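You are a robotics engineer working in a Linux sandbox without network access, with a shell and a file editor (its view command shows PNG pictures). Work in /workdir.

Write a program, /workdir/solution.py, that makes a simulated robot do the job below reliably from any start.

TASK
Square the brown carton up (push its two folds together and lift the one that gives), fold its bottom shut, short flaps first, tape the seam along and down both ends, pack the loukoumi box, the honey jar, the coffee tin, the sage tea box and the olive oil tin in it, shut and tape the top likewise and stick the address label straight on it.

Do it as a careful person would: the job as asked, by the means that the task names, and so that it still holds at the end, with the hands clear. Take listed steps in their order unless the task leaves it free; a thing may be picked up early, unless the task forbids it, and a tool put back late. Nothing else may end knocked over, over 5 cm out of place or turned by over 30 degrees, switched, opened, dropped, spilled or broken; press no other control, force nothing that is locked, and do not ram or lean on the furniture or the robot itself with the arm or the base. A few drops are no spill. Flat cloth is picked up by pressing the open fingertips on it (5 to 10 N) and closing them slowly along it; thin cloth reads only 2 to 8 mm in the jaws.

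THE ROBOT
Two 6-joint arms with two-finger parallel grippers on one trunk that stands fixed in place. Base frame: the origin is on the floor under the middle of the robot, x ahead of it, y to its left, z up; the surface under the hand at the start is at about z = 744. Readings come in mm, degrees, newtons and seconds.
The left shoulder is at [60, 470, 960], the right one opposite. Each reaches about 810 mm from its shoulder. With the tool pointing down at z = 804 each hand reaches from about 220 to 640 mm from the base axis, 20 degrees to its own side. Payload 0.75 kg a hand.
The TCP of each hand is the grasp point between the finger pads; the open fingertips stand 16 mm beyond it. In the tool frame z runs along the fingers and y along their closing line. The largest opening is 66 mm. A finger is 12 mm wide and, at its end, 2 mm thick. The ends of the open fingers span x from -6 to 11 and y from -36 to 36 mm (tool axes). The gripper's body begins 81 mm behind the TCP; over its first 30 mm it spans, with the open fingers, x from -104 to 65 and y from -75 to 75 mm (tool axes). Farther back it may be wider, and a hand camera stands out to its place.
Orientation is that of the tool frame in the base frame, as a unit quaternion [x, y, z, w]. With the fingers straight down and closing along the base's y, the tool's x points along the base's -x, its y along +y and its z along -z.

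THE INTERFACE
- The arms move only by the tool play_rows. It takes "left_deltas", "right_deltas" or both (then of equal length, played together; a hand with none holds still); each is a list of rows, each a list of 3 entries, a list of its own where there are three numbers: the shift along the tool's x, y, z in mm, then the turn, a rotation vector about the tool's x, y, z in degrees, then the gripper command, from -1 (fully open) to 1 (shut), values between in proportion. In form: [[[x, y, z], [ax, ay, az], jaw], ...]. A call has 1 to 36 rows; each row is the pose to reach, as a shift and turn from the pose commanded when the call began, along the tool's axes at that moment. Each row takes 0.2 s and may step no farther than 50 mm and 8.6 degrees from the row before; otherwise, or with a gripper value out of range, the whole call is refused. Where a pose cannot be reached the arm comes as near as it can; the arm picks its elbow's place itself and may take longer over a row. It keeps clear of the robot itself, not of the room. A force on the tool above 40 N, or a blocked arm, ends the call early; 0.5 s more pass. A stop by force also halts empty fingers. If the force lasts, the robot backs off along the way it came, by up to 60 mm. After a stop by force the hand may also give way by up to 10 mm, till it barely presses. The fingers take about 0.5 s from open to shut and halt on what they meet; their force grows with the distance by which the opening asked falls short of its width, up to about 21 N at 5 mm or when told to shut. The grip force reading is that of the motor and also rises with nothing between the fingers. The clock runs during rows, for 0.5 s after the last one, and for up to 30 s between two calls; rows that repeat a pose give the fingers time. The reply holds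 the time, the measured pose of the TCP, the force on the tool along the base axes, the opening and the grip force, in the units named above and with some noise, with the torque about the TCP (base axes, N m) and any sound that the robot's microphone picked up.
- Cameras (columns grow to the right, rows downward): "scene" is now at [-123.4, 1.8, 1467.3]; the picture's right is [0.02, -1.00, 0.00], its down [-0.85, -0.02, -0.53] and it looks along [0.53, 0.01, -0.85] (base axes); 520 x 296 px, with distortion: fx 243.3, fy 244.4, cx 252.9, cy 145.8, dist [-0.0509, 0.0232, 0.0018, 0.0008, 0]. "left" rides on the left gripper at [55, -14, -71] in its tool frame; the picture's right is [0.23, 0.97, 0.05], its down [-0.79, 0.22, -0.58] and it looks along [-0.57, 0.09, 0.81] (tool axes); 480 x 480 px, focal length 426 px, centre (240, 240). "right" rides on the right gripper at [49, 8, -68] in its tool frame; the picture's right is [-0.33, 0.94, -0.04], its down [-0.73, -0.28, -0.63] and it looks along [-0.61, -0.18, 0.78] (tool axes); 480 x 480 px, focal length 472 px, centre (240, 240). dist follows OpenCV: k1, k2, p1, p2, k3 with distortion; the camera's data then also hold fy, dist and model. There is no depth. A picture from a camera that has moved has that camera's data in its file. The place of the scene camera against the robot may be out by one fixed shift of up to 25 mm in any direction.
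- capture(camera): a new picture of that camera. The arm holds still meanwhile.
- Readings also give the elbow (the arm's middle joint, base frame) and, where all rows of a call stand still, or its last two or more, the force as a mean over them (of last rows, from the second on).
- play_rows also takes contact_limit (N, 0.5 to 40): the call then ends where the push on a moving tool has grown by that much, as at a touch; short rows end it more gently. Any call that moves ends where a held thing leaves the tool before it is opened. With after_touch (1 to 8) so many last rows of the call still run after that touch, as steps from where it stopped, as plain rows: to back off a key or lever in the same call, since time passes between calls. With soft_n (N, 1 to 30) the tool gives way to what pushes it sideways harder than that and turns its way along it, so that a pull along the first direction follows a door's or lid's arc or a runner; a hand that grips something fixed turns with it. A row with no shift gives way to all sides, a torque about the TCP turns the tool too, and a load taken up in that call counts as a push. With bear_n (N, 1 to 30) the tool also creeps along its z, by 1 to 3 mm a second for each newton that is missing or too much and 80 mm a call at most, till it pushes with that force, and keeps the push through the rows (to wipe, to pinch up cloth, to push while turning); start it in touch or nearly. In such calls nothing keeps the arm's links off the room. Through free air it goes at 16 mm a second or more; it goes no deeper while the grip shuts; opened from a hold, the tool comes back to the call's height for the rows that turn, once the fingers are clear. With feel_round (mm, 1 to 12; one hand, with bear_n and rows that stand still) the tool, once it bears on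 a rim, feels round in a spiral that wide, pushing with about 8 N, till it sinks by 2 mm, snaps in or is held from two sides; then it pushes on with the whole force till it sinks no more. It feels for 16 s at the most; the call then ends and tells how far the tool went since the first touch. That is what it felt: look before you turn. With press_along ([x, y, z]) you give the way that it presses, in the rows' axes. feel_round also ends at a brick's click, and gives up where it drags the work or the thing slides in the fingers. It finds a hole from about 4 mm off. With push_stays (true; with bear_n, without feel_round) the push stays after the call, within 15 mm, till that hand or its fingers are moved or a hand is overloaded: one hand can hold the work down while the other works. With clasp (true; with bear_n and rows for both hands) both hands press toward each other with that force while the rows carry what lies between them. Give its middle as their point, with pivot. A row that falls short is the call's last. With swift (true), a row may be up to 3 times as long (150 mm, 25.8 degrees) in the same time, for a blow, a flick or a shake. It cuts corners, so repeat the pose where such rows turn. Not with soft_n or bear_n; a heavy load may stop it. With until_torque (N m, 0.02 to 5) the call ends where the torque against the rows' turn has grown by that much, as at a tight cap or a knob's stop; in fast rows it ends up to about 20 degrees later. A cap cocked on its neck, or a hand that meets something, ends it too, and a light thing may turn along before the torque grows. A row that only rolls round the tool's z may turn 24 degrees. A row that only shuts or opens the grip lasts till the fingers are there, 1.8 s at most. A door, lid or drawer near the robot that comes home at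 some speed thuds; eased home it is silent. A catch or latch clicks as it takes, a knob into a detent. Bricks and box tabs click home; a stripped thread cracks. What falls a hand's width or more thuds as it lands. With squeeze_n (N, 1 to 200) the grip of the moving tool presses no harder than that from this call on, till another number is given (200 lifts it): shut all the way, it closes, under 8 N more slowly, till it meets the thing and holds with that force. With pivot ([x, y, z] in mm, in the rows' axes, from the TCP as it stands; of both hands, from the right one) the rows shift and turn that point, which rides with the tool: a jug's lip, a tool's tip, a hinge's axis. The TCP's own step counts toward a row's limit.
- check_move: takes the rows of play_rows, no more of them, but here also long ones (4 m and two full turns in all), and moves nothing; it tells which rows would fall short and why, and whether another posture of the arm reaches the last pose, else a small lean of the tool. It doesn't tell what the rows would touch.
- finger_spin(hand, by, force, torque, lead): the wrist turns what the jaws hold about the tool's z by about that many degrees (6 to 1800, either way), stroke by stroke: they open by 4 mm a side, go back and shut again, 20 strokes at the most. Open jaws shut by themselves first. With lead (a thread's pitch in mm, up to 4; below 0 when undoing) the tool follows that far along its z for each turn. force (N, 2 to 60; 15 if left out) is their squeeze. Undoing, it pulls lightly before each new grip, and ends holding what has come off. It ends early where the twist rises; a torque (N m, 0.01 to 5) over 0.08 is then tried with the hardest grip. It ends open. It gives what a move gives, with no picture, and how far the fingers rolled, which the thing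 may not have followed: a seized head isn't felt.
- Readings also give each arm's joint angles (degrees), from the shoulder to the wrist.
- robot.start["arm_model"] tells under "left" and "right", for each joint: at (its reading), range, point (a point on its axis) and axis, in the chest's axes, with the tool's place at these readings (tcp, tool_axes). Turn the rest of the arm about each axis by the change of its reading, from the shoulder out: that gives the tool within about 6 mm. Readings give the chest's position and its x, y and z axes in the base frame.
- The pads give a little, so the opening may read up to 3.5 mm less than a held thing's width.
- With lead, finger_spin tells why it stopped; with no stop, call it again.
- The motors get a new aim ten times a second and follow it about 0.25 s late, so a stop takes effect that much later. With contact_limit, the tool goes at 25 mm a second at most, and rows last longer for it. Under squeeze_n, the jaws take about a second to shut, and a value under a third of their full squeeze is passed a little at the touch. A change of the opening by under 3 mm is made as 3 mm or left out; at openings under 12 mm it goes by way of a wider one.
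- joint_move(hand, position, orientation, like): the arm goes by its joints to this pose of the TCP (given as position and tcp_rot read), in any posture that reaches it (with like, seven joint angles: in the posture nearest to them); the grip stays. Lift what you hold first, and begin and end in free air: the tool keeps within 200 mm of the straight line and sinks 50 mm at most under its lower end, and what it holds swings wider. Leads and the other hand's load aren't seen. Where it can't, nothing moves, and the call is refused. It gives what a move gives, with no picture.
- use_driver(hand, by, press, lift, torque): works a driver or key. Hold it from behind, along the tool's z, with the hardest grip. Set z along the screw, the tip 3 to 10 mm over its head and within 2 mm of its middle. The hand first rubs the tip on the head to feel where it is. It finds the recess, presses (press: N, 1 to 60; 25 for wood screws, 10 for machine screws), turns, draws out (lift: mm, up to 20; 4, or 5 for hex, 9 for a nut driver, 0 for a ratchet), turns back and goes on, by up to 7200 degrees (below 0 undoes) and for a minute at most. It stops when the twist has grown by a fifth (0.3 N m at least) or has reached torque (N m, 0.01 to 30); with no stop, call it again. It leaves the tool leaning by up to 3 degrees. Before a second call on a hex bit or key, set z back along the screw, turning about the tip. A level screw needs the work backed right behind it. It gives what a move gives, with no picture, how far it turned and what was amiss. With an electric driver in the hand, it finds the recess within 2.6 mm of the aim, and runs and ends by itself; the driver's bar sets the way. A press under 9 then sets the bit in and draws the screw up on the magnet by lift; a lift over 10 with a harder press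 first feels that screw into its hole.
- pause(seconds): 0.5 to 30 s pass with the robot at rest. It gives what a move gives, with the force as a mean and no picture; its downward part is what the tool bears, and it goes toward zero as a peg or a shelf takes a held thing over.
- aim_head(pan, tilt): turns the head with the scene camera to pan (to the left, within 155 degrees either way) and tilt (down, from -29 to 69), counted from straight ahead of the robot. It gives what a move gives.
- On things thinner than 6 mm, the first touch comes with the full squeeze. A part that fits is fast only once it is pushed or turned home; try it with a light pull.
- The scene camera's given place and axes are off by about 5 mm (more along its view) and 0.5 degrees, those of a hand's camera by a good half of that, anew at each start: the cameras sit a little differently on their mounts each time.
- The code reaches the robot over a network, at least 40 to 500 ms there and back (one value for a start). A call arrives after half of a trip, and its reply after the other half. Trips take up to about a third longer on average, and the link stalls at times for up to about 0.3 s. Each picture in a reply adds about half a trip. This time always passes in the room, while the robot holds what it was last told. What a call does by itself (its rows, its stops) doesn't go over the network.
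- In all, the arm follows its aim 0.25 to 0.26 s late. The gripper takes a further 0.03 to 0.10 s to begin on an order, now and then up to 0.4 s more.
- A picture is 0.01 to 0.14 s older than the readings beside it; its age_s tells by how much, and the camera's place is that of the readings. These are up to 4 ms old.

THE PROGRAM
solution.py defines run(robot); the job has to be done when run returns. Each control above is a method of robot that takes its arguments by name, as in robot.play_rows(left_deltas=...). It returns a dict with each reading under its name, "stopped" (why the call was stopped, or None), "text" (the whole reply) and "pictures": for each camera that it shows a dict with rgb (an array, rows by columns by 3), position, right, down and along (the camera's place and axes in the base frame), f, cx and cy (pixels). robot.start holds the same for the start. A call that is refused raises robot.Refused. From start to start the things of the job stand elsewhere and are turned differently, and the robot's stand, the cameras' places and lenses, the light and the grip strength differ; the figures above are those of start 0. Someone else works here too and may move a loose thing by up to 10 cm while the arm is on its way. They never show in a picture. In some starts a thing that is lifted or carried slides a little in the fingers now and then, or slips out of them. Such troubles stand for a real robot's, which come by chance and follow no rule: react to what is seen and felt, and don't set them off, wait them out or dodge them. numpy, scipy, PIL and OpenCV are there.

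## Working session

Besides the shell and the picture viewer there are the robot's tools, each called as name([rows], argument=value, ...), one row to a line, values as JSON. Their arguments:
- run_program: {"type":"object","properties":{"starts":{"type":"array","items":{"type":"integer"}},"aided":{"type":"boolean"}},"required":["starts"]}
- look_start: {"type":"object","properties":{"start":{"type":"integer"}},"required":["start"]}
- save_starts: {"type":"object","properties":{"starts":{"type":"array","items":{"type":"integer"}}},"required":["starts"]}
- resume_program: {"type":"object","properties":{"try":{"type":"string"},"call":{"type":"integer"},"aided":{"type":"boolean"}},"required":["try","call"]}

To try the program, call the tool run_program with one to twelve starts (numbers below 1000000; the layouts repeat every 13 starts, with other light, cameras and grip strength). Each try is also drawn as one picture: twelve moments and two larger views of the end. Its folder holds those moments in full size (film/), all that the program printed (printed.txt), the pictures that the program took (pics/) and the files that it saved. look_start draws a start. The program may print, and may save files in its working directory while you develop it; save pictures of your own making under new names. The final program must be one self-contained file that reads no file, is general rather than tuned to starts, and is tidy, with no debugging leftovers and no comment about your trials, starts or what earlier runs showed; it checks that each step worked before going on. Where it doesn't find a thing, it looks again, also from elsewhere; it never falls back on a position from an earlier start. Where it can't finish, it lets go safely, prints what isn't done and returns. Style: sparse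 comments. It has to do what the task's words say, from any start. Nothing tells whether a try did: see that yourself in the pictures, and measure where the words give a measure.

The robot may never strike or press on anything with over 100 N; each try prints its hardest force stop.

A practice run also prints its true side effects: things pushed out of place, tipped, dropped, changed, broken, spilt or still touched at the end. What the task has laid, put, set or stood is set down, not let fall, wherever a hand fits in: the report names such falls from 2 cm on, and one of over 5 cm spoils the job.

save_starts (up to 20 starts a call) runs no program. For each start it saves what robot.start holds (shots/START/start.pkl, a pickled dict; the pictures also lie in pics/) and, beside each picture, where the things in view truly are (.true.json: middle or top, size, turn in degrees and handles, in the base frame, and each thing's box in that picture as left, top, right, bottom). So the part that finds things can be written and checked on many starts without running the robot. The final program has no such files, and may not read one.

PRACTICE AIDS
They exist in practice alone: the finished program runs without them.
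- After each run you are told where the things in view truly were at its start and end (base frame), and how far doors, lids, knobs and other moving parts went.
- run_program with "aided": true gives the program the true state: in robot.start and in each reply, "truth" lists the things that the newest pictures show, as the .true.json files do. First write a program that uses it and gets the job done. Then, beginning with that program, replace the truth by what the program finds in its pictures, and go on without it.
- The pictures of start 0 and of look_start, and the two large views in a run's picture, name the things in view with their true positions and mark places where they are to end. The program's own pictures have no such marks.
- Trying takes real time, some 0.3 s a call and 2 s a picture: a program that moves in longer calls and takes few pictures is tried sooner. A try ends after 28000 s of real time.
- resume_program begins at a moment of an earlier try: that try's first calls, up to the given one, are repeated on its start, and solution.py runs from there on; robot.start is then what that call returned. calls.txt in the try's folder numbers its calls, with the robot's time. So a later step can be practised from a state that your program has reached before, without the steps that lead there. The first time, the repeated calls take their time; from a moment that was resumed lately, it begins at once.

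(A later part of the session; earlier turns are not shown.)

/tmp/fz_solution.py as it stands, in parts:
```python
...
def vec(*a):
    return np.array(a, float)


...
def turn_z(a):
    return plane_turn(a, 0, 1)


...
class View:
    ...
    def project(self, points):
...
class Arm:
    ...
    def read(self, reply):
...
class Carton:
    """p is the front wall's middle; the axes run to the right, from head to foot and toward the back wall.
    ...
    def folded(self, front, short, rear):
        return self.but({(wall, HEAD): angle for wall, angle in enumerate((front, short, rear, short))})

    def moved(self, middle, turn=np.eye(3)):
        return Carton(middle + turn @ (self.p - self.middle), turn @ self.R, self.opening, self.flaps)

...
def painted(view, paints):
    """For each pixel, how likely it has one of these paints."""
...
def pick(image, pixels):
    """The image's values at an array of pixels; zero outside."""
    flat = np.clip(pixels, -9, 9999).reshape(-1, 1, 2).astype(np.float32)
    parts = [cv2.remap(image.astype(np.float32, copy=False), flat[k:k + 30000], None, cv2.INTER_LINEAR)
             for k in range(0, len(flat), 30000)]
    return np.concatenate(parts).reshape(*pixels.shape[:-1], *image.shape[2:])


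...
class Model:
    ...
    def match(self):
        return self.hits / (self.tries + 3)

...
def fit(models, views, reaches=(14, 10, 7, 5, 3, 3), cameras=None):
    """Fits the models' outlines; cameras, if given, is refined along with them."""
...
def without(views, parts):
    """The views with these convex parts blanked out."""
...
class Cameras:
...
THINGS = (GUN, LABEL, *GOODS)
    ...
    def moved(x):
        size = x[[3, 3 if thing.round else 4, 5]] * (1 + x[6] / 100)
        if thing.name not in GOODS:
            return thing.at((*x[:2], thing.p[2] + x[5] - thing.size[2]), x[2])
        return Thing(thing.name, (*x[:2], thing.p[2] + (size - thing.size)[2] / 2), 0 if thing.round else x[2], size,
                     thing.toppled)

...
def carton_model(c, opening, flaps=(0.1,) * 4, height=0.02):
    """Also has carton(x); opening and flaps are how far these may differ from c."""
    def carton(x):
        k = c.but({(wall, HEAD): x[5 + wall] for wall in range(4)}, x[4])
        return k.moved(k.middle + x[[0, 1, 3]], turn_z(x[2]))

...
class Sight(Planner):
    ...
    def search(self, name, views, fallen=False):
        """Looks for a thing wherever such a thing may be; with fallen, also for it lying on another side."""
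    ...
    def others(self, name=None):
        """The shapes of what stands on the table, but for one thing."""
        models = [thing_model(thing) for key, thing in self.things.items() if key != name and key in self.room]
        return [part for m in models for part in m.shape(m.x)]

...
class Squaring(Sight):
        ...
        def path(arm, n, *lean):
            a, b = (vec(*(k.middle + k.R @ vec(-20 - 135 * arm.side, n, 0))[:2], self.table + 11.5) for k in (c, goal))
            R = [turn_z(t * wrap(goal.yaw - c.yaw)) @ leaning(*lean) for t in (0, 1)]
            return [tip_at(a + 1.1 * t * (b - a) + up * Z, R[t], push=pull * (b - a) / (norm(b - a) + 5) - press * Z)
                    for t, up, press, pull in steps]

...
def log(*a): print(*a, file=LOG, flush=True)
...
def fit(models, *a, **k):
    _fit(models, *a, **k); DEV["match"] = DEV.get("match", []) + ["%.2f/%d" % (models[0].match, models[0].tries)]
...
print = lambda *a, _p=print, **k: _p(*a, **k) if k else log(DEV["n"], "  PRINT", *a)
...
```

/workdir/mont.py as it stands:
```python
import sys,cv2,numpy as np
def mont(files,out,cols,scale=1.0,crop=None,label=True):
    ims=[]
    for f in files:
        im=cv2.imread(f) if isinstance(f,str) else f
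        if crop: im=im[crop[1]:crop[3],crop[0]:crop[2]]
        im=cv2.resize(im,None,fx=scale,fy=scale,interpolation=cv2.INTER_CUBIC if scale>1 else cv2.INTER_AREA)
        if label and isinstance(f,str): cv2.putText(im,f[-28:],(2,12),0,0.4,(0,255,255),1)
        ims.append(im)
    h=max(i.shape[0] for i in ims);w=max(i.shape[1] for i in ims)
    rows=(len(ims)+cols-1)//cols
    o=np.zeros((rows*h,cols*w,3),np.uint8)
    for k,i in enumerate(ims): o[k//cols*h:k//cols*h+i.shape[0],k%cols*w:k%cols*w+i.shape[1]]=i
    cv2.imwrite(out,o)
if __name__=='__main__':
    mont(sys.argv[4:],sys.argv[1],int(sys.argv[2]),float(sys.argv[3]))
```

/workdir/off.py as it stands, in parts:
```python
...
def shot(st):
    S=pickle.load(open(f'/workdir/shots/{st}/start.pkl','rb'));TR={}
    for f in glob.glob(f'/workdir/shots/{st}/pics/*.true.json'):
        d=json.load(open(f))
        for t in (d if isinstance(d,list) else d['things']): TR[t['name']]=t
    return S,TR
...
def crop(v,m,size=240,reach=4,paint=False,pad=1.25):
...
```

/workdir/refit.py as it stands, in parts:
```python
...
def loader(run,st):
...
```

```bash
cd /workdir && python3 pp.py 148:246 l 60 135; sed -n '95,136p' runs/148_start246/calls.txt | cut -c1-60 | paste - - -; Z=0.8 AT='[450,-150,880]' python3 pp.py 148:246 4 0.7 128 133 146 149 165 179 195 211; cat src/turn.py | sed -n '1,70p'
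```

```text
64s@172 76s@195 77l@195 78r@195 81s@206 82l@206 83r@206 87s@226 88l@226 89r@226 92s@239 97s@255 98r@255 104s@267 105l@268 106r@268 108s@271 118s@304 119l@304 120r@305 122s@308 128s@325 129l@326 130r@326 133s@333
95 252.9 s play_rows	96 254.8 s play_rows	97 255.0 s capture
98 255.3 s capture	99 259.1 s play_rows	100 261.8 s play_rows
101 264.3 s play_rows	102 265.8 s play_rows	103 267.1 s play_rows
104 267.3 s capture	105 267.6 s capture	106 267.9 s capture
107 270.5 s play_rows	108 270.7 s capture	109 272.8 s play_rows
110 277.9 s play_rows	111 285.8 s play_rows	112 287.5 s play_rows
113 290.4 s play_rows	114 297.3 s play_rows	115 299.4 s play_rows
116 301.5 s play_rows	117 304.0 s play_rows	118 304.2 s capture
119 304.5 s capture	120 304.8 s capture	121 308.1 s play_rows
122 308.2 s capture	123 310.3 s play_rows	124 312.6 s play_rows
125 320.5 s play_rows	126 322.2 s play_rows	127 325.1 s play_rows
128 325.3 s capture	129 325.6 s capture	130 325.9 s capture
131 330.6 s play_rows	132 332.7 s play_rows	133 332.9 s capture
134 334.3 s play_rows	135 335.6 s play_rows	136 343.0 s play_rows


# ---------------------------------------------------------------- moving the carton

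FACING = -92.0


class Handling(Squaring):
    clasp = 7

    def stand_up(self, spot):
        """Takes the lying carton by its upper flap and stands it on its foot."""
        c, arm = self.carton, self.right
        start, goal = c.middle, vec(*spot[:2], self.table + c.stand - 1)

        def turn(t):
            return turn_z(t * wrap(FACING - c.yaw)) @ rot(c.R[:, 0], -90 * t)

        def carried(w, t, high=True):
            at = start + t * (goal - start)
            return Way((vec(*at[:2], self.table + 170) if high else at) + turn(t) @ (w.p - start), turn(t) @ w.R)

        def hold(s, slant, flip, dip=0):
            crease, along, way, out = c.flap(BACK, HEAD, -dip)
            return tip_at(crease + s * along + 45 * way, frame(rot(out, slant) @ -way, y=flip * out))

        options, costs = [], []
        for s, slant, flip, dip in product((0, 25, -25), range(-10, 61, 10), (1, -1), (0, 12, 24)):
            w, first = hold(s, slant, flip), back(hold(s, slant, flip, dip), 0, 15 - 0.9 * dip)
            down, clear = carried(w, 1, False), (55 + 10 * sind(slant)) / cosd(slant)
            options.append([back(first, clear, 85), back(first, clear), back(first, 20), hold(s, slant, flip, dip),
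                            *[carried(w, t) for t in np.linspace(dip / 90, 1, 7)], down, back(down, 75)])
            costs.append(0.05 * abs(s) + 0.03 * abs(slant - 25) + 0.1 * dip)
        self.park(self.left, c.boxes())
        ways = self.approach(arm, options, [c.boxes()] * 2 + [[]] * 11, OPEN, costs=np.array(costs), room=8)
        self.check_carton()
        self.move(arm, *ways[:3], step=12)
        self.jaws(arm, SHUT, 4)
        self.carton, self.guesses = c.moved(goal + Z, turn(1)), [c]
        self.move(arm, *ways[3:-2], step=14, turn=4)
        self.move(arm, ways[-2], step=7)
        self.see_carton(4)

    def let_go_of_flap(self):
        self.jaws(self.right, jaw_for(40))
        self.move(self.right, back(self.right.aim, 75))
        self.see_carton()

    def lay_over(self):
        """Clasps the end walls with the fingertips and lays the carton on its side, its foot toward the robot."""
        c = self.carton
        a, n, turn = c.R[:, 0], c.R[:, 2], rot(c.R[:, 0], -90)
        steps = [(0, 40, 145, 0), (0, 12, 131.5, 0), (0, 0, 131.5, 0), (0, 0, 131.5, 11),
                 *[(t, 0, 172, 11) for t in np.linspace(0, 1, 5)], (1, 0, 83, 11), (1, 0, 84, 0), (1, 40, 110, 0)]

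        def way(arm, roll, t, out, height, push):
            inward, M = -c.wall(LEFT if arm is self.left else RIGHT)[2], rot(a, -90 * t)
            R = rot(np.cross(Z, inward), 5) @ M @ leaning(90, heading(inward), roll)
            at = vec(*c.middle[:2], self.table + height) + M @ (-(124 + out) * inward - 48 * n + 18 * Z)
            return Way(at - R @ vec(2, 0, TIP), R, jaw_for(24), push * M @ inward)

        paths = {arm: self.approach(arm, [[way(arm, roll, *s) for s in steps] for roll in range(0, 360, 15)],
                                    [c.boxes()] + [[]] * (len(steps) - 1), jaw_for(24)) for arm in self.arms}
        self.check_carton()
        self.carton, self.guesses = c.moved(vec(*c.middle[:2], self.table + 84), turn).upended(), [c]
        self.move_both(paths, step=8, turn=5)
        self.see_carton()

    def plan_slide(self, hold, shift, by):
        """Paths on which the open hands clasp the carton by opposite walls or corners and move it."""
```

View /workdir/v/a.png

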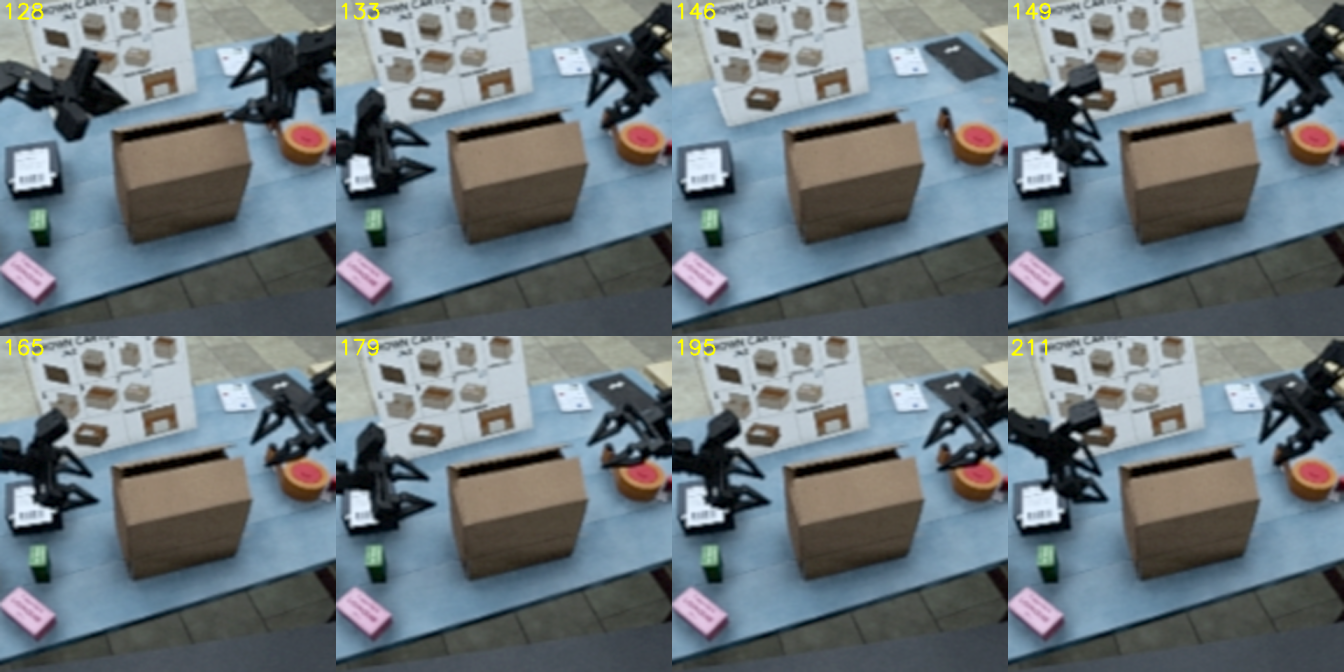

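```bash
cd /workdir && cat src/carton.py | sed -n '1,121p'; cat > t3.py <<'E'
from refit import *
g,V,ld=loader(148,246)
print(g.tints)
pickle.dump({k:v for k,v in vars(g).items() if k in('tints','table')},open('/tmp/g246.pkl','wb'))
import glob
F=sorted(glob.glob('runs/148_start246/pics/*.png'),key=lambda f:int(os.path.basename(f).split('_')[0]))
ims=[]
for f in F[-4:]:
    v=ld(int(os.path.basename(f).split('_')[0]))
    a=v.rgb[:,:,::-1];b=np.dstack([(painted(v,('brown',))*255).astype(np.uint8)]*3)
    if not v.hand:
        u=v.project(vec(450,-150,880)[None])[0].astype(int);sl=np.s_[u[1]-60:u[1]+60,u[0]-60:u[0]+60]
        for P in ((393,-160,868),(393,-160,790),(423,-157,947)): print(np.round(100*pick(v.tones,v.project(vec(*P)[None]))[0]))
        a,b=a[sl],b[sl]
    ims+= [cv2.resize(x,(300,300)) for x in (a,b)]
mont(ims,'v/a.png',4,1)
E
python3 t3.py
```

```text
# ---------------------------------------------------------------- the carton

LONG, SHORT, FLAP, BOARD = 240.0, 160.0, 81.0, 4.0
FRONT, RIGHT, BACK, LEFT = range(4)
HEAD, FOOT = -1, 1


class Carton:
    """p is the front wall's middle; the axes run to the right, from head to foot and toward the back wall.

    The head is the end that is being worked on: first the bottom, then the top."""

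    def __init__(self, p, R, opening, flaps=None):
        self.p, self.R, self.opening = np.asarray(p, float), R, opening
        self.flaps = dict(flaps or {(wall, end): 0.0 for wall in range(4) for end in (HEAD, FOOT)})

    def but(self, flaps=None, opening=None):
        return Carton(self.p, self.R, self.opening if opening is None else opening, {**self.flaps, **(flaps or {})})

    def folded(self, front, short, rear):
        return self.but({(wall, HEAD): angle for wall, angle in enumerate((front, short, rear, short))})

    def moved(self, middle, turn=np.eye(3)):
        return Carton(middle + turn @ (self.p - self.middle), turn @ self.R, self.opening, self.flaps)

    def half_turned(self):
        """The same carton, with its walls named from the other side."""
        return Carton(self.p + SHORT * self.across, self.R * [-1, 1, -1], self.opening,
                      {((wall + 2) % 4, end): f for (wall, end), f in self.flaps.items()})

    def upended(self):
        """The same carton, with its other end named the head."""
        return Carton(self.p + SHORT * self.across, self.R * [1, -1, -1], 180 - self.opening,
                      {((2 - wall) % 4, -end): f for (wall, end), f in self.flaps.items()})

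    @property
    def flat(self):
        return self.but(opening=2.7)

    @property
    def ajar(self):
        return self.opening > 4.5

    @property
    def head(self):
        return [self.flaps[wall, HEAD] for wall in range(4)]

    @property
    def yaw(self):
        return heading(self.R[:, 0])

    @property
    def stand(self):
        """The height of its middle when it stands on its foot."""
        return 52.5 if self.flaps[FRONT, FOOT] > 45 else 131.5

    @property
    def lying(self):
        return abs(self.R[2, 1]) < 0.5

    @property
    def across(self):
        return self.R @ vec(cosd(self.opening), 0, sind(self.opening))

    @property
    def middle(self):
        return self.p + SHORT / 2 * self.across

    def wall(self, wall):
        """The middle of a wall's inner face, the way along it, its outward normal, its length and its height."""
        a, d = self.R[:, 0], self.across
        along = (a, d, -a, -d)[wall]
        p = self.middle + (-SHORT * d, LONG * a, SHORT * d, -LONG * a)[wall] / 2
        return p, along, np.cross(self.R[:, 1], along), (LONG, SHORT)[wall % 2], (101.0, 93.0)[wall % 2]

    def flap(self, wall, end, angle=None):
        """The middle of a flap's crease, the way along the crease, the way to its edge and its outward normal."""
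        p, along, out, _, height = self.wall(wall)
        f, up = self.flaps[wall, end] if angle is None else angle, end * self.R[:, 1]
        return p + BOARD / 2 * out + height / 2 * up, along, up * cosd(f) - out * sind(f), out * cosd(f) + up * sind(f)

    def boards(self):
        boards = {}
        for wall in range(4):
            p, along, out, length, height = self.wall(wall)
            boards[wall] = Box(p + BOARD / 2 * out, np.column_stack([along, self.R[:, 1], out]),
                               (length, height, BOARD))
            for end in (HEAD, FOOT):
                p, along, way, out = self.flap(wall, end)
                boards[wall, end] = Box(p + FLAP / 2 * way, np.column_stack([along, way, out]),
                                        (length - 8, FLAP, BOARD))
        return boards

    def boxes(self, *touch, depth=15.0):
        return [Box(b.p, b.R, 2 * b.half, depth * (key in touch)) for key, b in self.boards().items()]


CYLINDERS = ("honey jar", "coffee tin")


class Thing:
    """p is its middle; its length lies along yaw, and so does its top if it has toppled.

    For the tape gun, toppled is the angle by which it has rolled over."""

    def __init__(self, name, p, yaw, size, toppled=0):
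        self.name, self.p, self.yaw, self.size = name, np.asarray(p, float), yaw, np.asarray(size, float)
        self.toppled, self.round = toppled, name in CYLINDERS and not toppled

    def at(self, p, yaw):
        return Thing(self.name, p, yaw, self.size, self.toppled)

    def upright(self):
        h, *base = self.size
        standing = Thing(self.name, self.p + (h - base[1]) / 2 * Z, self.yaw, (max(base), min(base), h))
        return standing if self.toppled else self

    def box(self):
        return Box(self.p, turn_z(self.yaw), self.size * (vec(.9, .9, 1) if self.round else 1))
{'left': (array([-0.2,  0.1,  5.2], dtype=float32), array([-0., -0., -0.], dtype=float32)), 'right': (array([-0.1,  0.1,  5.1], dtype=float32), array([-0., -0., -0.], dtype=float32)), None: (array([-0.2,  0.1,  5.3], dtype=float32), array([-0., -0., -0.], dtype=float32))}
[ 32. -32. -98.]
[  30.  -34. -121.]
[ 36. -35. -25.]
[ 32. -32. -96.]
[  30.  -33. -119.]
[ 35. -35. -25.]
```

View /workdir/v/a.png

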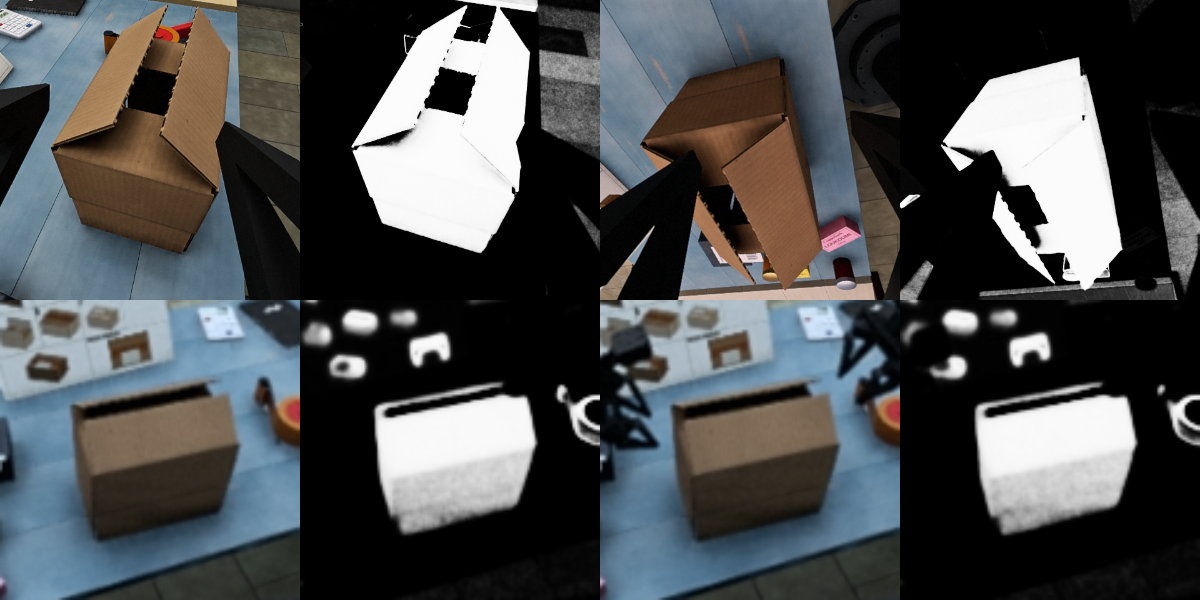

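```bash
cd /workdir && cat > t3.py <<'E'
from refit import *
g,V,ld=loader(148,246)
F=sorted(glob.glob('runs/148_start246/pics/*.png'),key=lambda f:int(os.path.basename(f).split('_')[0]))
vs=[ld(int(os.path.basename(f).split('_')[0])) for f in F[-4:]]
TR=shot(246)[1]
print(g.table,g.cameras.x[-6:],g.carton.p,g.carton.yaw,TR['brown carton']['centre'])
for k in THINGS: print(k,g.things[k].p-TR[k]['centre'] if k in TR else None)
R=turn_z(-83)@np.column_stack([X,-Z,Y])
c=Carton((393,-160,g.table+131.5),R,88).folded(46,88,53)
ims=[]
for use in (vs[:3],vs[:2],vs[2:3]):
    m=carton_model(c,4.1,[8]*4);fit([m],without(use,g.others()),(26, 20, 14, 10, 7, 5, 3));print(len(use),m.match,m.tries,m.x)
    if len(use)==3: k=m.carton(m.x);ims+=[crop(v,m,400) for v in vs[:3]]
m=carton_model(k, 0.5, [0.1 + abs(angle) / 20 for angle in k.head]);u=without(vs[3:],g.others())
fit([m],u,(20,14,10,7,5));print(m.match,m.tries,m.x);ims.append(crop(u[0],m,400))
mont(ims,'v/a.png',4,1)
E
python3 t3.py
```

```text
738.0328752627311 [ 1.3 15.9  4.8  0.5 -0.4  0.2] [453.3 -65.2 742. ] -78.69878691323387 [449.0, -65.0, 738.0]
red tape gun None
address label [4.1 0.1 1.5]
loukoumi box [ 4.5 -0.1  1.9]
honey jar [4.3 0.4 2.5]
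coffee tin [4.8 0.8 1.4]
sage tea box [ 4.7 -0.3  2.5]
olive oil tin [3.9 0.6 1.8]
3 0.48427672955974843 633 [ 9.9 -2.5  0.1  0.  89.4 44.  95.2 54.5 91.2]
2 0.4782608695652174 388 [11.   3.9  1.5 -0.  88.7 47.4 88.  55.  88. ]
1 0.6611570247933884 239 [-6.9  4.2  1.4 -0.  85.5 39.3 87.8 72.7 88.3]
0.6401673640167364 236 [-15.2   4.1  -0.2  -0.   87.3  43.6  94.5  54.5  91.2]
```

View /workdir/v/a.png

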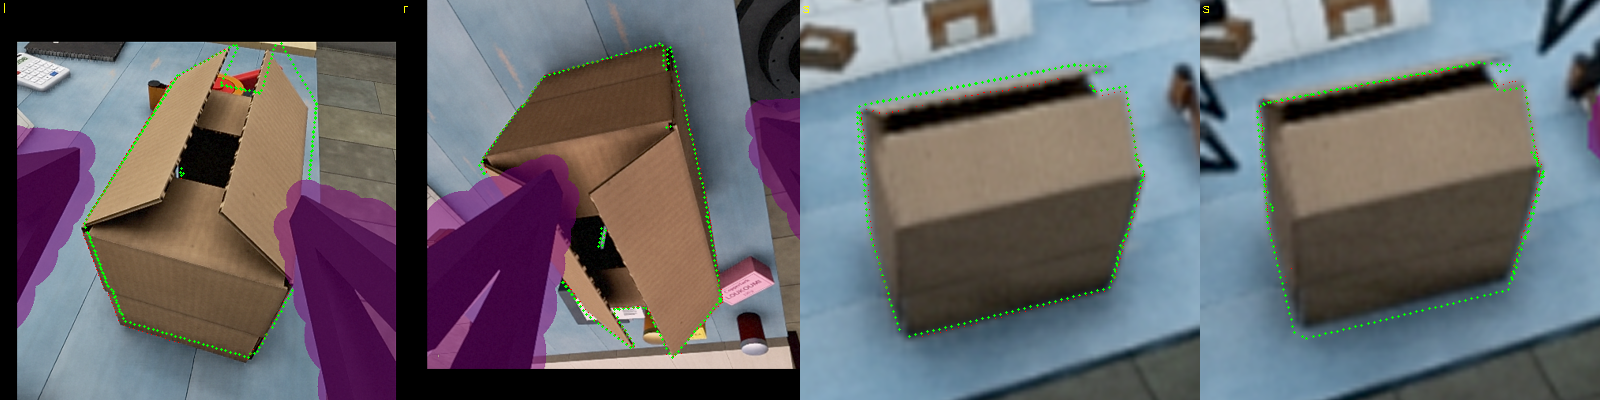

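```bash
cd /workdir && cat >> t3.py <<'E'
for sh in ((0,0,0),(-4,0,0),(4,0,0),(0,4,0),(12,0,0),(-12,0,0),(-18,0,0),(18,0,0),(0,12,0),(0,-12,0),(0,20,0),(0,30,0),(0,60,0),(30,0,0),(-30,0,0)):
    kk=k.moved(k.middle+sh);out=[]
    for reaches in ((7,5,5),(20,14,10,7,5)):
        m=carton_model(kk, 0.5, [0.1 + abs(angle) / 20 for angle in k.head]);fit([m],u,reaches);out+=[round(m.match,2),m.x[:3]]
    print(sh,*out)
E
python3 t3.py | tail -15; python3 pp.py 148:244 l 330 512; AT='[400,0,780]' Z=0.7 python3 pp.py 148:244 4 0.7 345 352 358 370 376 378 500 505
```

```text
(0, 0, 0) 0.5 [-8.7  2.1 -0.8] 0.64 [-15.2   4.1  -0.2]
(-4, 0, 0) 0.49 [-6.3  2.6 -0.6] 0.65 [-11.7   4.2  -0.3]
(4, 0, 0) 0.54 [-10.3   1.3  -0.1] 0.66 [-18.6   3.9   0.2]
(0, 4, 0) 0.49 [-9.1 -1.7 -0.7] 0.64 [-15.5   0.2  -0.2]
(12, 0, 0) 0.57 [-16.6   0.6   0.3] 0.49 [-24.2   3.2   0.4]
(-12, 0, 0) 0.64 [-4.3  4.1 -0.6] 0.65 [-4.4  4.5 -0.7]
(-18, 0, 0) 0.61 [ 1.4  3.9 -0.5] 0.65 [ 1.4  4.6 -0.9]
(18, 0, 0) 0.4 [-18.   -0.8   2.3] 0.49 [-27.6   2.4   0.6]
(0, 12, 0) 0.46 [-12.1  -8.5   0.8] 0.64 [-15.6  -7.8  -0.4]
(0, -12, 0) 0.51 [-8.  13.5 -0.3] 0.66 [-14.7  16.    0.2]
(0, 20, 0) 0.45 [-11.1 -16.9   1.5] 0.65 [-15.3 -15.7   0.1]
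(0, 30, 0) 0.07 [-14.7  -9.3   2.9] 0.68 [-15.3 -25.5   0.4]
(0, 60, 0) 0.09 [-21.8  -0.1   1.9] 0.19 [-24.7   3.1   0.3]
(30, 0, 0) 0.3 [-24.5  -1.6   1.6] 0.52 [-37.7   1.7   0.2]
(-30, 0, 0) 0.48 [-21.4   5.4  -1.1] 0.48 [-21.7   5.8  -1. ]
330l@788 332r@793 336s@806 337s@809 338s@809 340l@813 342l@816 345l@824 347l@829 349l@835 351l@838 354r@849 356r@853 358r@857 360l@866 362l@869 369l@892 371r@898 375s@911 376s@914 377s@914 378s@914 380l@918 382l@921 385l@929 387l@934 389l@940 391l@943 394r@955 396r@958 398r@963 400l@972 402l@975 409l@998 412r@1006 417s@1020 418s@1023 419s@1023 420s@1023 422l@1029 424l@1031 427l@1042 429l@1044 431l@1050 433l@1052 436r@1064 438r@1066 440r@1071 442l@1080 444l@1083 450l@1105 452r@1111 455s@1122 456s@1124 457s@1125 458s@1125 460l@1130 462l@1134 465l@1142 467l@1149 469l@1154 472l@1162 475r@1174 477r@1176 479r@1182 481l@1190 483l@1193 489l@1213 492r@1222 496s@1234 497s@1237 498s@1238 499s@1238 501l@1242 503l@1246 506s@1260 508r@1261
```

View /workdir/v/a.png

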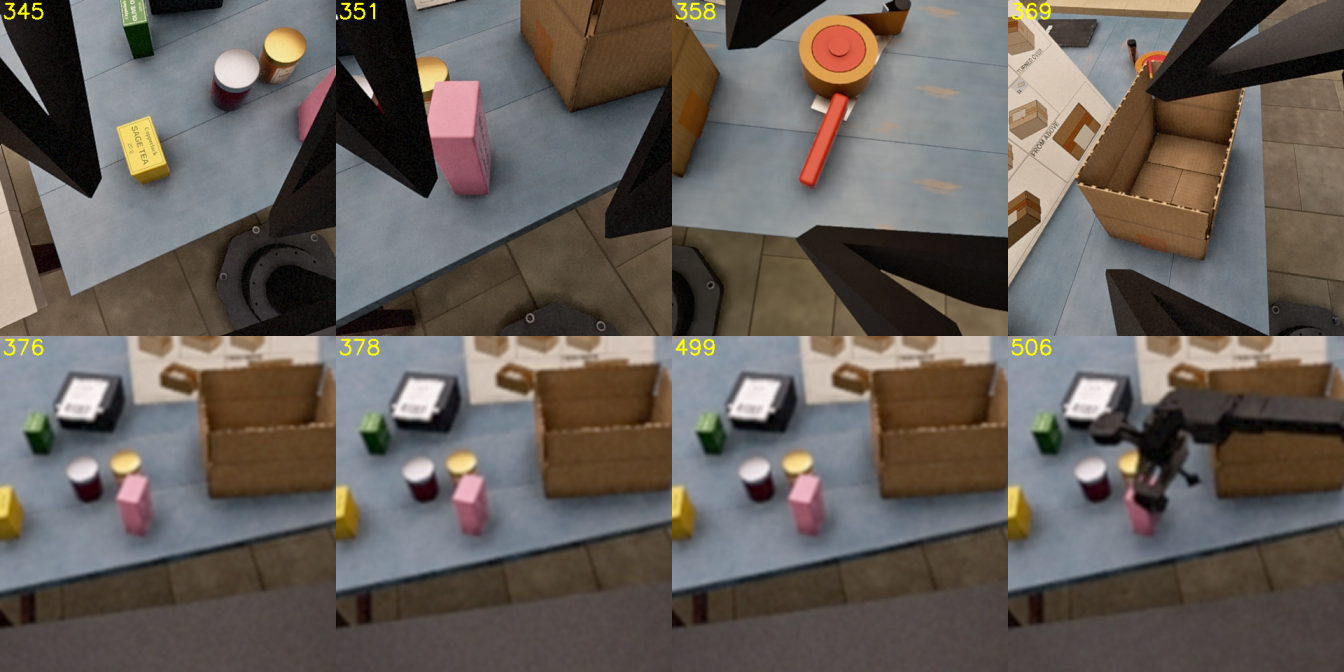

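```bash
cd /workdir && python3 - <<'E'
import glob,re
for f in sorted(glob.glob('runs/*/log.txt')):
    L=open(f).read().split('\n');ph=''
    for i,l in enumerate(L):
        if l.startswith('=='): ph=l
        if '!!' in l and 'held thing left' in l and re.search('pack|bring|stand_ag|lay_strip|label|seek|stand_up',ph):
            h='l' if 'left hand' in l else 'r'
            prev=[x for x in L[:i] if re.match(r'\d+ '+h+' p',x)][-1];nxt=[x for x in L[i:] if re.match(r'\d+ '+h+' p',x)][0]
            g=lambda x:re.search(r'p (\[.*?\])',x)[1]+' w'+x.split()[-1]
            print(f.split('/')[1],' '.join(ph.split()[2:-1])[:22],re.search(r'row \d+',l)[0],g(prev),'->',g(nxt),'thud' if 'thud' in l else '')
E
grep -h "held thing\|slipped" runs/1[2-4]*/printed.txt | grep "^Once" | sort | uniq -c
```

```text
098_start37 bring_near row 6 [658.  44. 800.] w54.6 -> [654.  43. 902.] w0.0 
101_start39 pack loukoumi box row 5 [362. 100. 774.] w51.2 -> [362. 102. 863.] w32.5 
101_start48 bring_near row 7 [405.  90. 793.] w31.1 -> [403.  85. 901.] w0.0 
101_start51 bring_near row 5 [328. 170. 767.] w52.6 -> [329. 171. 840.] w34.9 
109_start180 bring_near row 9 [431. 378. 766.] w50.5 -> [431. 340. 868.] w19.2 thud
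112_start180 lay_strip row 10 [ 553. -477.  776.] w21.8 -> [ 562. -448.  850.] w0.0 
112_start185 lay_strip row 12 [ 370. -631.  778.] w21.8 -> [ 371. -632.  875.] w0.0 
115_start186 lay_strip row 9 [ 325. -627.  766.] w21.8 -> [ 327. -630.  840.] w0.0 
115_start192 bring_near row 6 [390.  23. 811.] w54.7 -> [391.  25. 914.] w30.9 
119_start193 bring_near row 9 [333. 280. 798.] w48.1 -> [339. 241. 900.] w9.6 thud
119_start199 bring_near row 6 [547. 197. 796.] w53.5 -> [551. 195. 887.] w29.7 
121_start164 lay_strip row 11 [ 283. -659.  766.] w21.8 -> [ 283. -659.  854.] w0.0 
121_start166 bring_near row 7 [416. 274. 813.] w43.7 -> [412. 254. 914.] w18.9 
121_start169 lay_strip row 35 [ 415. -463. 1140.] w22.9 -> [ 558. -655.  986.] w0.0 
124_start166 bring_near row 7 [389.  24. 811.] w54.9 -> [389.  25. 932.] w17.1 
124_start169 bring_near row 5 [365.  50. 800.] w48.0 -> [366.  51. 892.] w3.1 
124_start197 bring_near row 9 [389.  24. 770.] w47.6 -> [389.  26. 923.] w21.2 
124_start66 bring_near row 7 [314.   1. 794.] w31.7 -> [314.   2. 914.] w0.0 
124_start66 stand_again row 23 [338.  49. 755.] w31.7 -> [316.   3. 881.] w0.0 
127_start204 bring_near row 5 [419. 279. 798.] w43.0 -> [420. 279. 879.] w11.8 
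127_start205 bring_near row 7 [354. 101. 777.] w54.7 -> [357. 100. 876.] w25.2 
127_start205 bring_near row 5 [607. 225. 812.] w34.7 -> [608. 227. 897.] w0.0 
145_start224 lay_strip row 7 [ 371. -628.  777.] w21.6 -> [ 372. -625.  829.] w0.0 
145_start228 lay_strip row 1 [ 373. -627.  988.] w22.0 -> [ 371. -628.  986.] w0.0 
      2 Once more, as a move ended early (stopped in row 11 (right hand): the held thing left the tool).
      1 Once more, as a move ended early (stopped in row 12 (right hand): the held thing left the tool).
      1 Once more, as a move ended early (stopped in row 13 (left hand): the held thing left the tool).
      1 Once more, as a move ended early (stopped in row 13 (right hand): the held thing left the tool).
      1 Once more, as a move ended early (stopped in row 19 (left hand): the held thing left the tool).
      1 Once more, as a move ended early (stopped in row 27 (right hand): the held thing left the tool).
      1 Once more, as a move ended early (stopped in row 5 (right hand): the held thing left the tool).
      1 Once more, as a move ended early (stopped in row 6 (left hand): the held thing left the tool).
      1 Once more, as a move ended early (stopped in row 6 (right hand): the held thing left the tool).
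      2 Once more, as a move ended early (stopped in row 8 (right hand): the held thing left the tool).
      1 Once more, as a move ended early (stopped in row 9 (right hand): the held thing left the tool).
      1 Once more, as the coffee tin has slipped out.
```

```bash
cd /workdir && python3 pp.py 148:241 l 340 520; grep -n joint_move runs/147_start241/calls.txt | cut -d: -f2 | cut -d' ' -f1 | xargs; python3 pp.py 147:241 l 340 520
```

```text
1 3 60 61 317 319 570 572
340r@810 348s@825 350s@826 352r@828 360s@851 361s@851 363s@856 365r@857 373s@879 374s@879 377s@888 379l@890 388s@911 390s@917 392r@919 403l@955 405r@958 408s@965 409s@967 410s@968 412r@972 414r@975 417s@986 419r@988 427s@1008 428s@1009 431s@1020 433l@1022 442s@1043 444s@1048 446r@1049 454s@1071 455s@1072 458s@1080 460l@1082 469s@1104 471s@1108 473r@1110 483s@1146 485s@1154 486l@1154 487r@1155 489s@1159 495s@1169 496l@1169 497r@1169 499s@1172 505s@1185 506l@1185 507r@1185 509s@1187 518s@1211 519l@1212 520r@1212Traceback (most recent call last):
  File "/workdir/pp.py", line 5, in <module>
    d=rundir(sys.argv[1]);F=sorted(glob.glob(d+'/pics/*.png'),key=lambda f:int(os.path.basename(f).split('_')[0]))[3:]
  File "/workdir/sheet.py", line 8, in rundir
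    return sorted(glob.glob('/workdir/runs/%03d_*'%int(s[0])+('start'+s[1] if len(s)>1 else '')))[0]
           ~~~~~~~~~~~~~~~~~~~~~~~~~~~~~~~~~~~~~~~~~~~~~~~~~~~~~~~~~~~~~~~~~~~~~~~~~~~~~~~~~~~~~~^^^
IndexError: list index out of range
```

```bash
cd /workdir && sed -n '388,404p' runs/147_start241/calls.txt | paste - - - ; sed -n '417,427p' runs/147_start241/calls.txt | paste - - - ; sed -n '310,320p;564,572p' runs/147_start241/calls.txt | paste - - - ; AT='[400,0,780]' Z=0.7 python3 pp.py 147:241 4 0.6 390 392 408 412
```

```text
388 910.9 s capture	389 916.9 s play_rows	390 917.0 s capture
391 918.6 s play_rows	392 918.7 s capture	393 920.5 s play_rows
394 927.2 s play_rows	395 933.7 s play_rows	396 936.6 s play_rows
397 939.0 s play_rows	398 940.2 s play_rows	399 941.6 s play_rows
400 945.1 s play_rows	401 951.0 s play_rows	402 955.1 s play_rows
403 955.1 s capture	404 957.8 s play_rows	
417 986.0 s capture	418 987.6 s play_rows	419 987.7 s capture
420 989.5 s play_rows	421 991.9 s play_rows	422 998.3 s play_rows
423 1001.1 s play_rows	424 1003.5 s play_rows	425 1004.9 s play_rows
426 1008.5 s play_rows	427 1008.5 s capture	
310 751.8 s play_rows	311 751.9 s capture	312 753.5 s play_rows
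313 753.5 s capture	314 755.2 s play_rows	315 758.0 s play_rows
316 760.7 s play_rows	317 761.5 s joint_move	318 762.9 s play_rows
319 763.7 s joint_move	320 764.9 s play_rows	564 1302.0 s play_rows
565 1304.2 s play_rows	566 1308.3 s play_rows	567 1308.5 s capture
568 1308.6 s capture	569 1311.3 s play_rows	570 1312.1 s joint_move
571 1313.3 s play_rows	572 1314.1 s joint_move	
```

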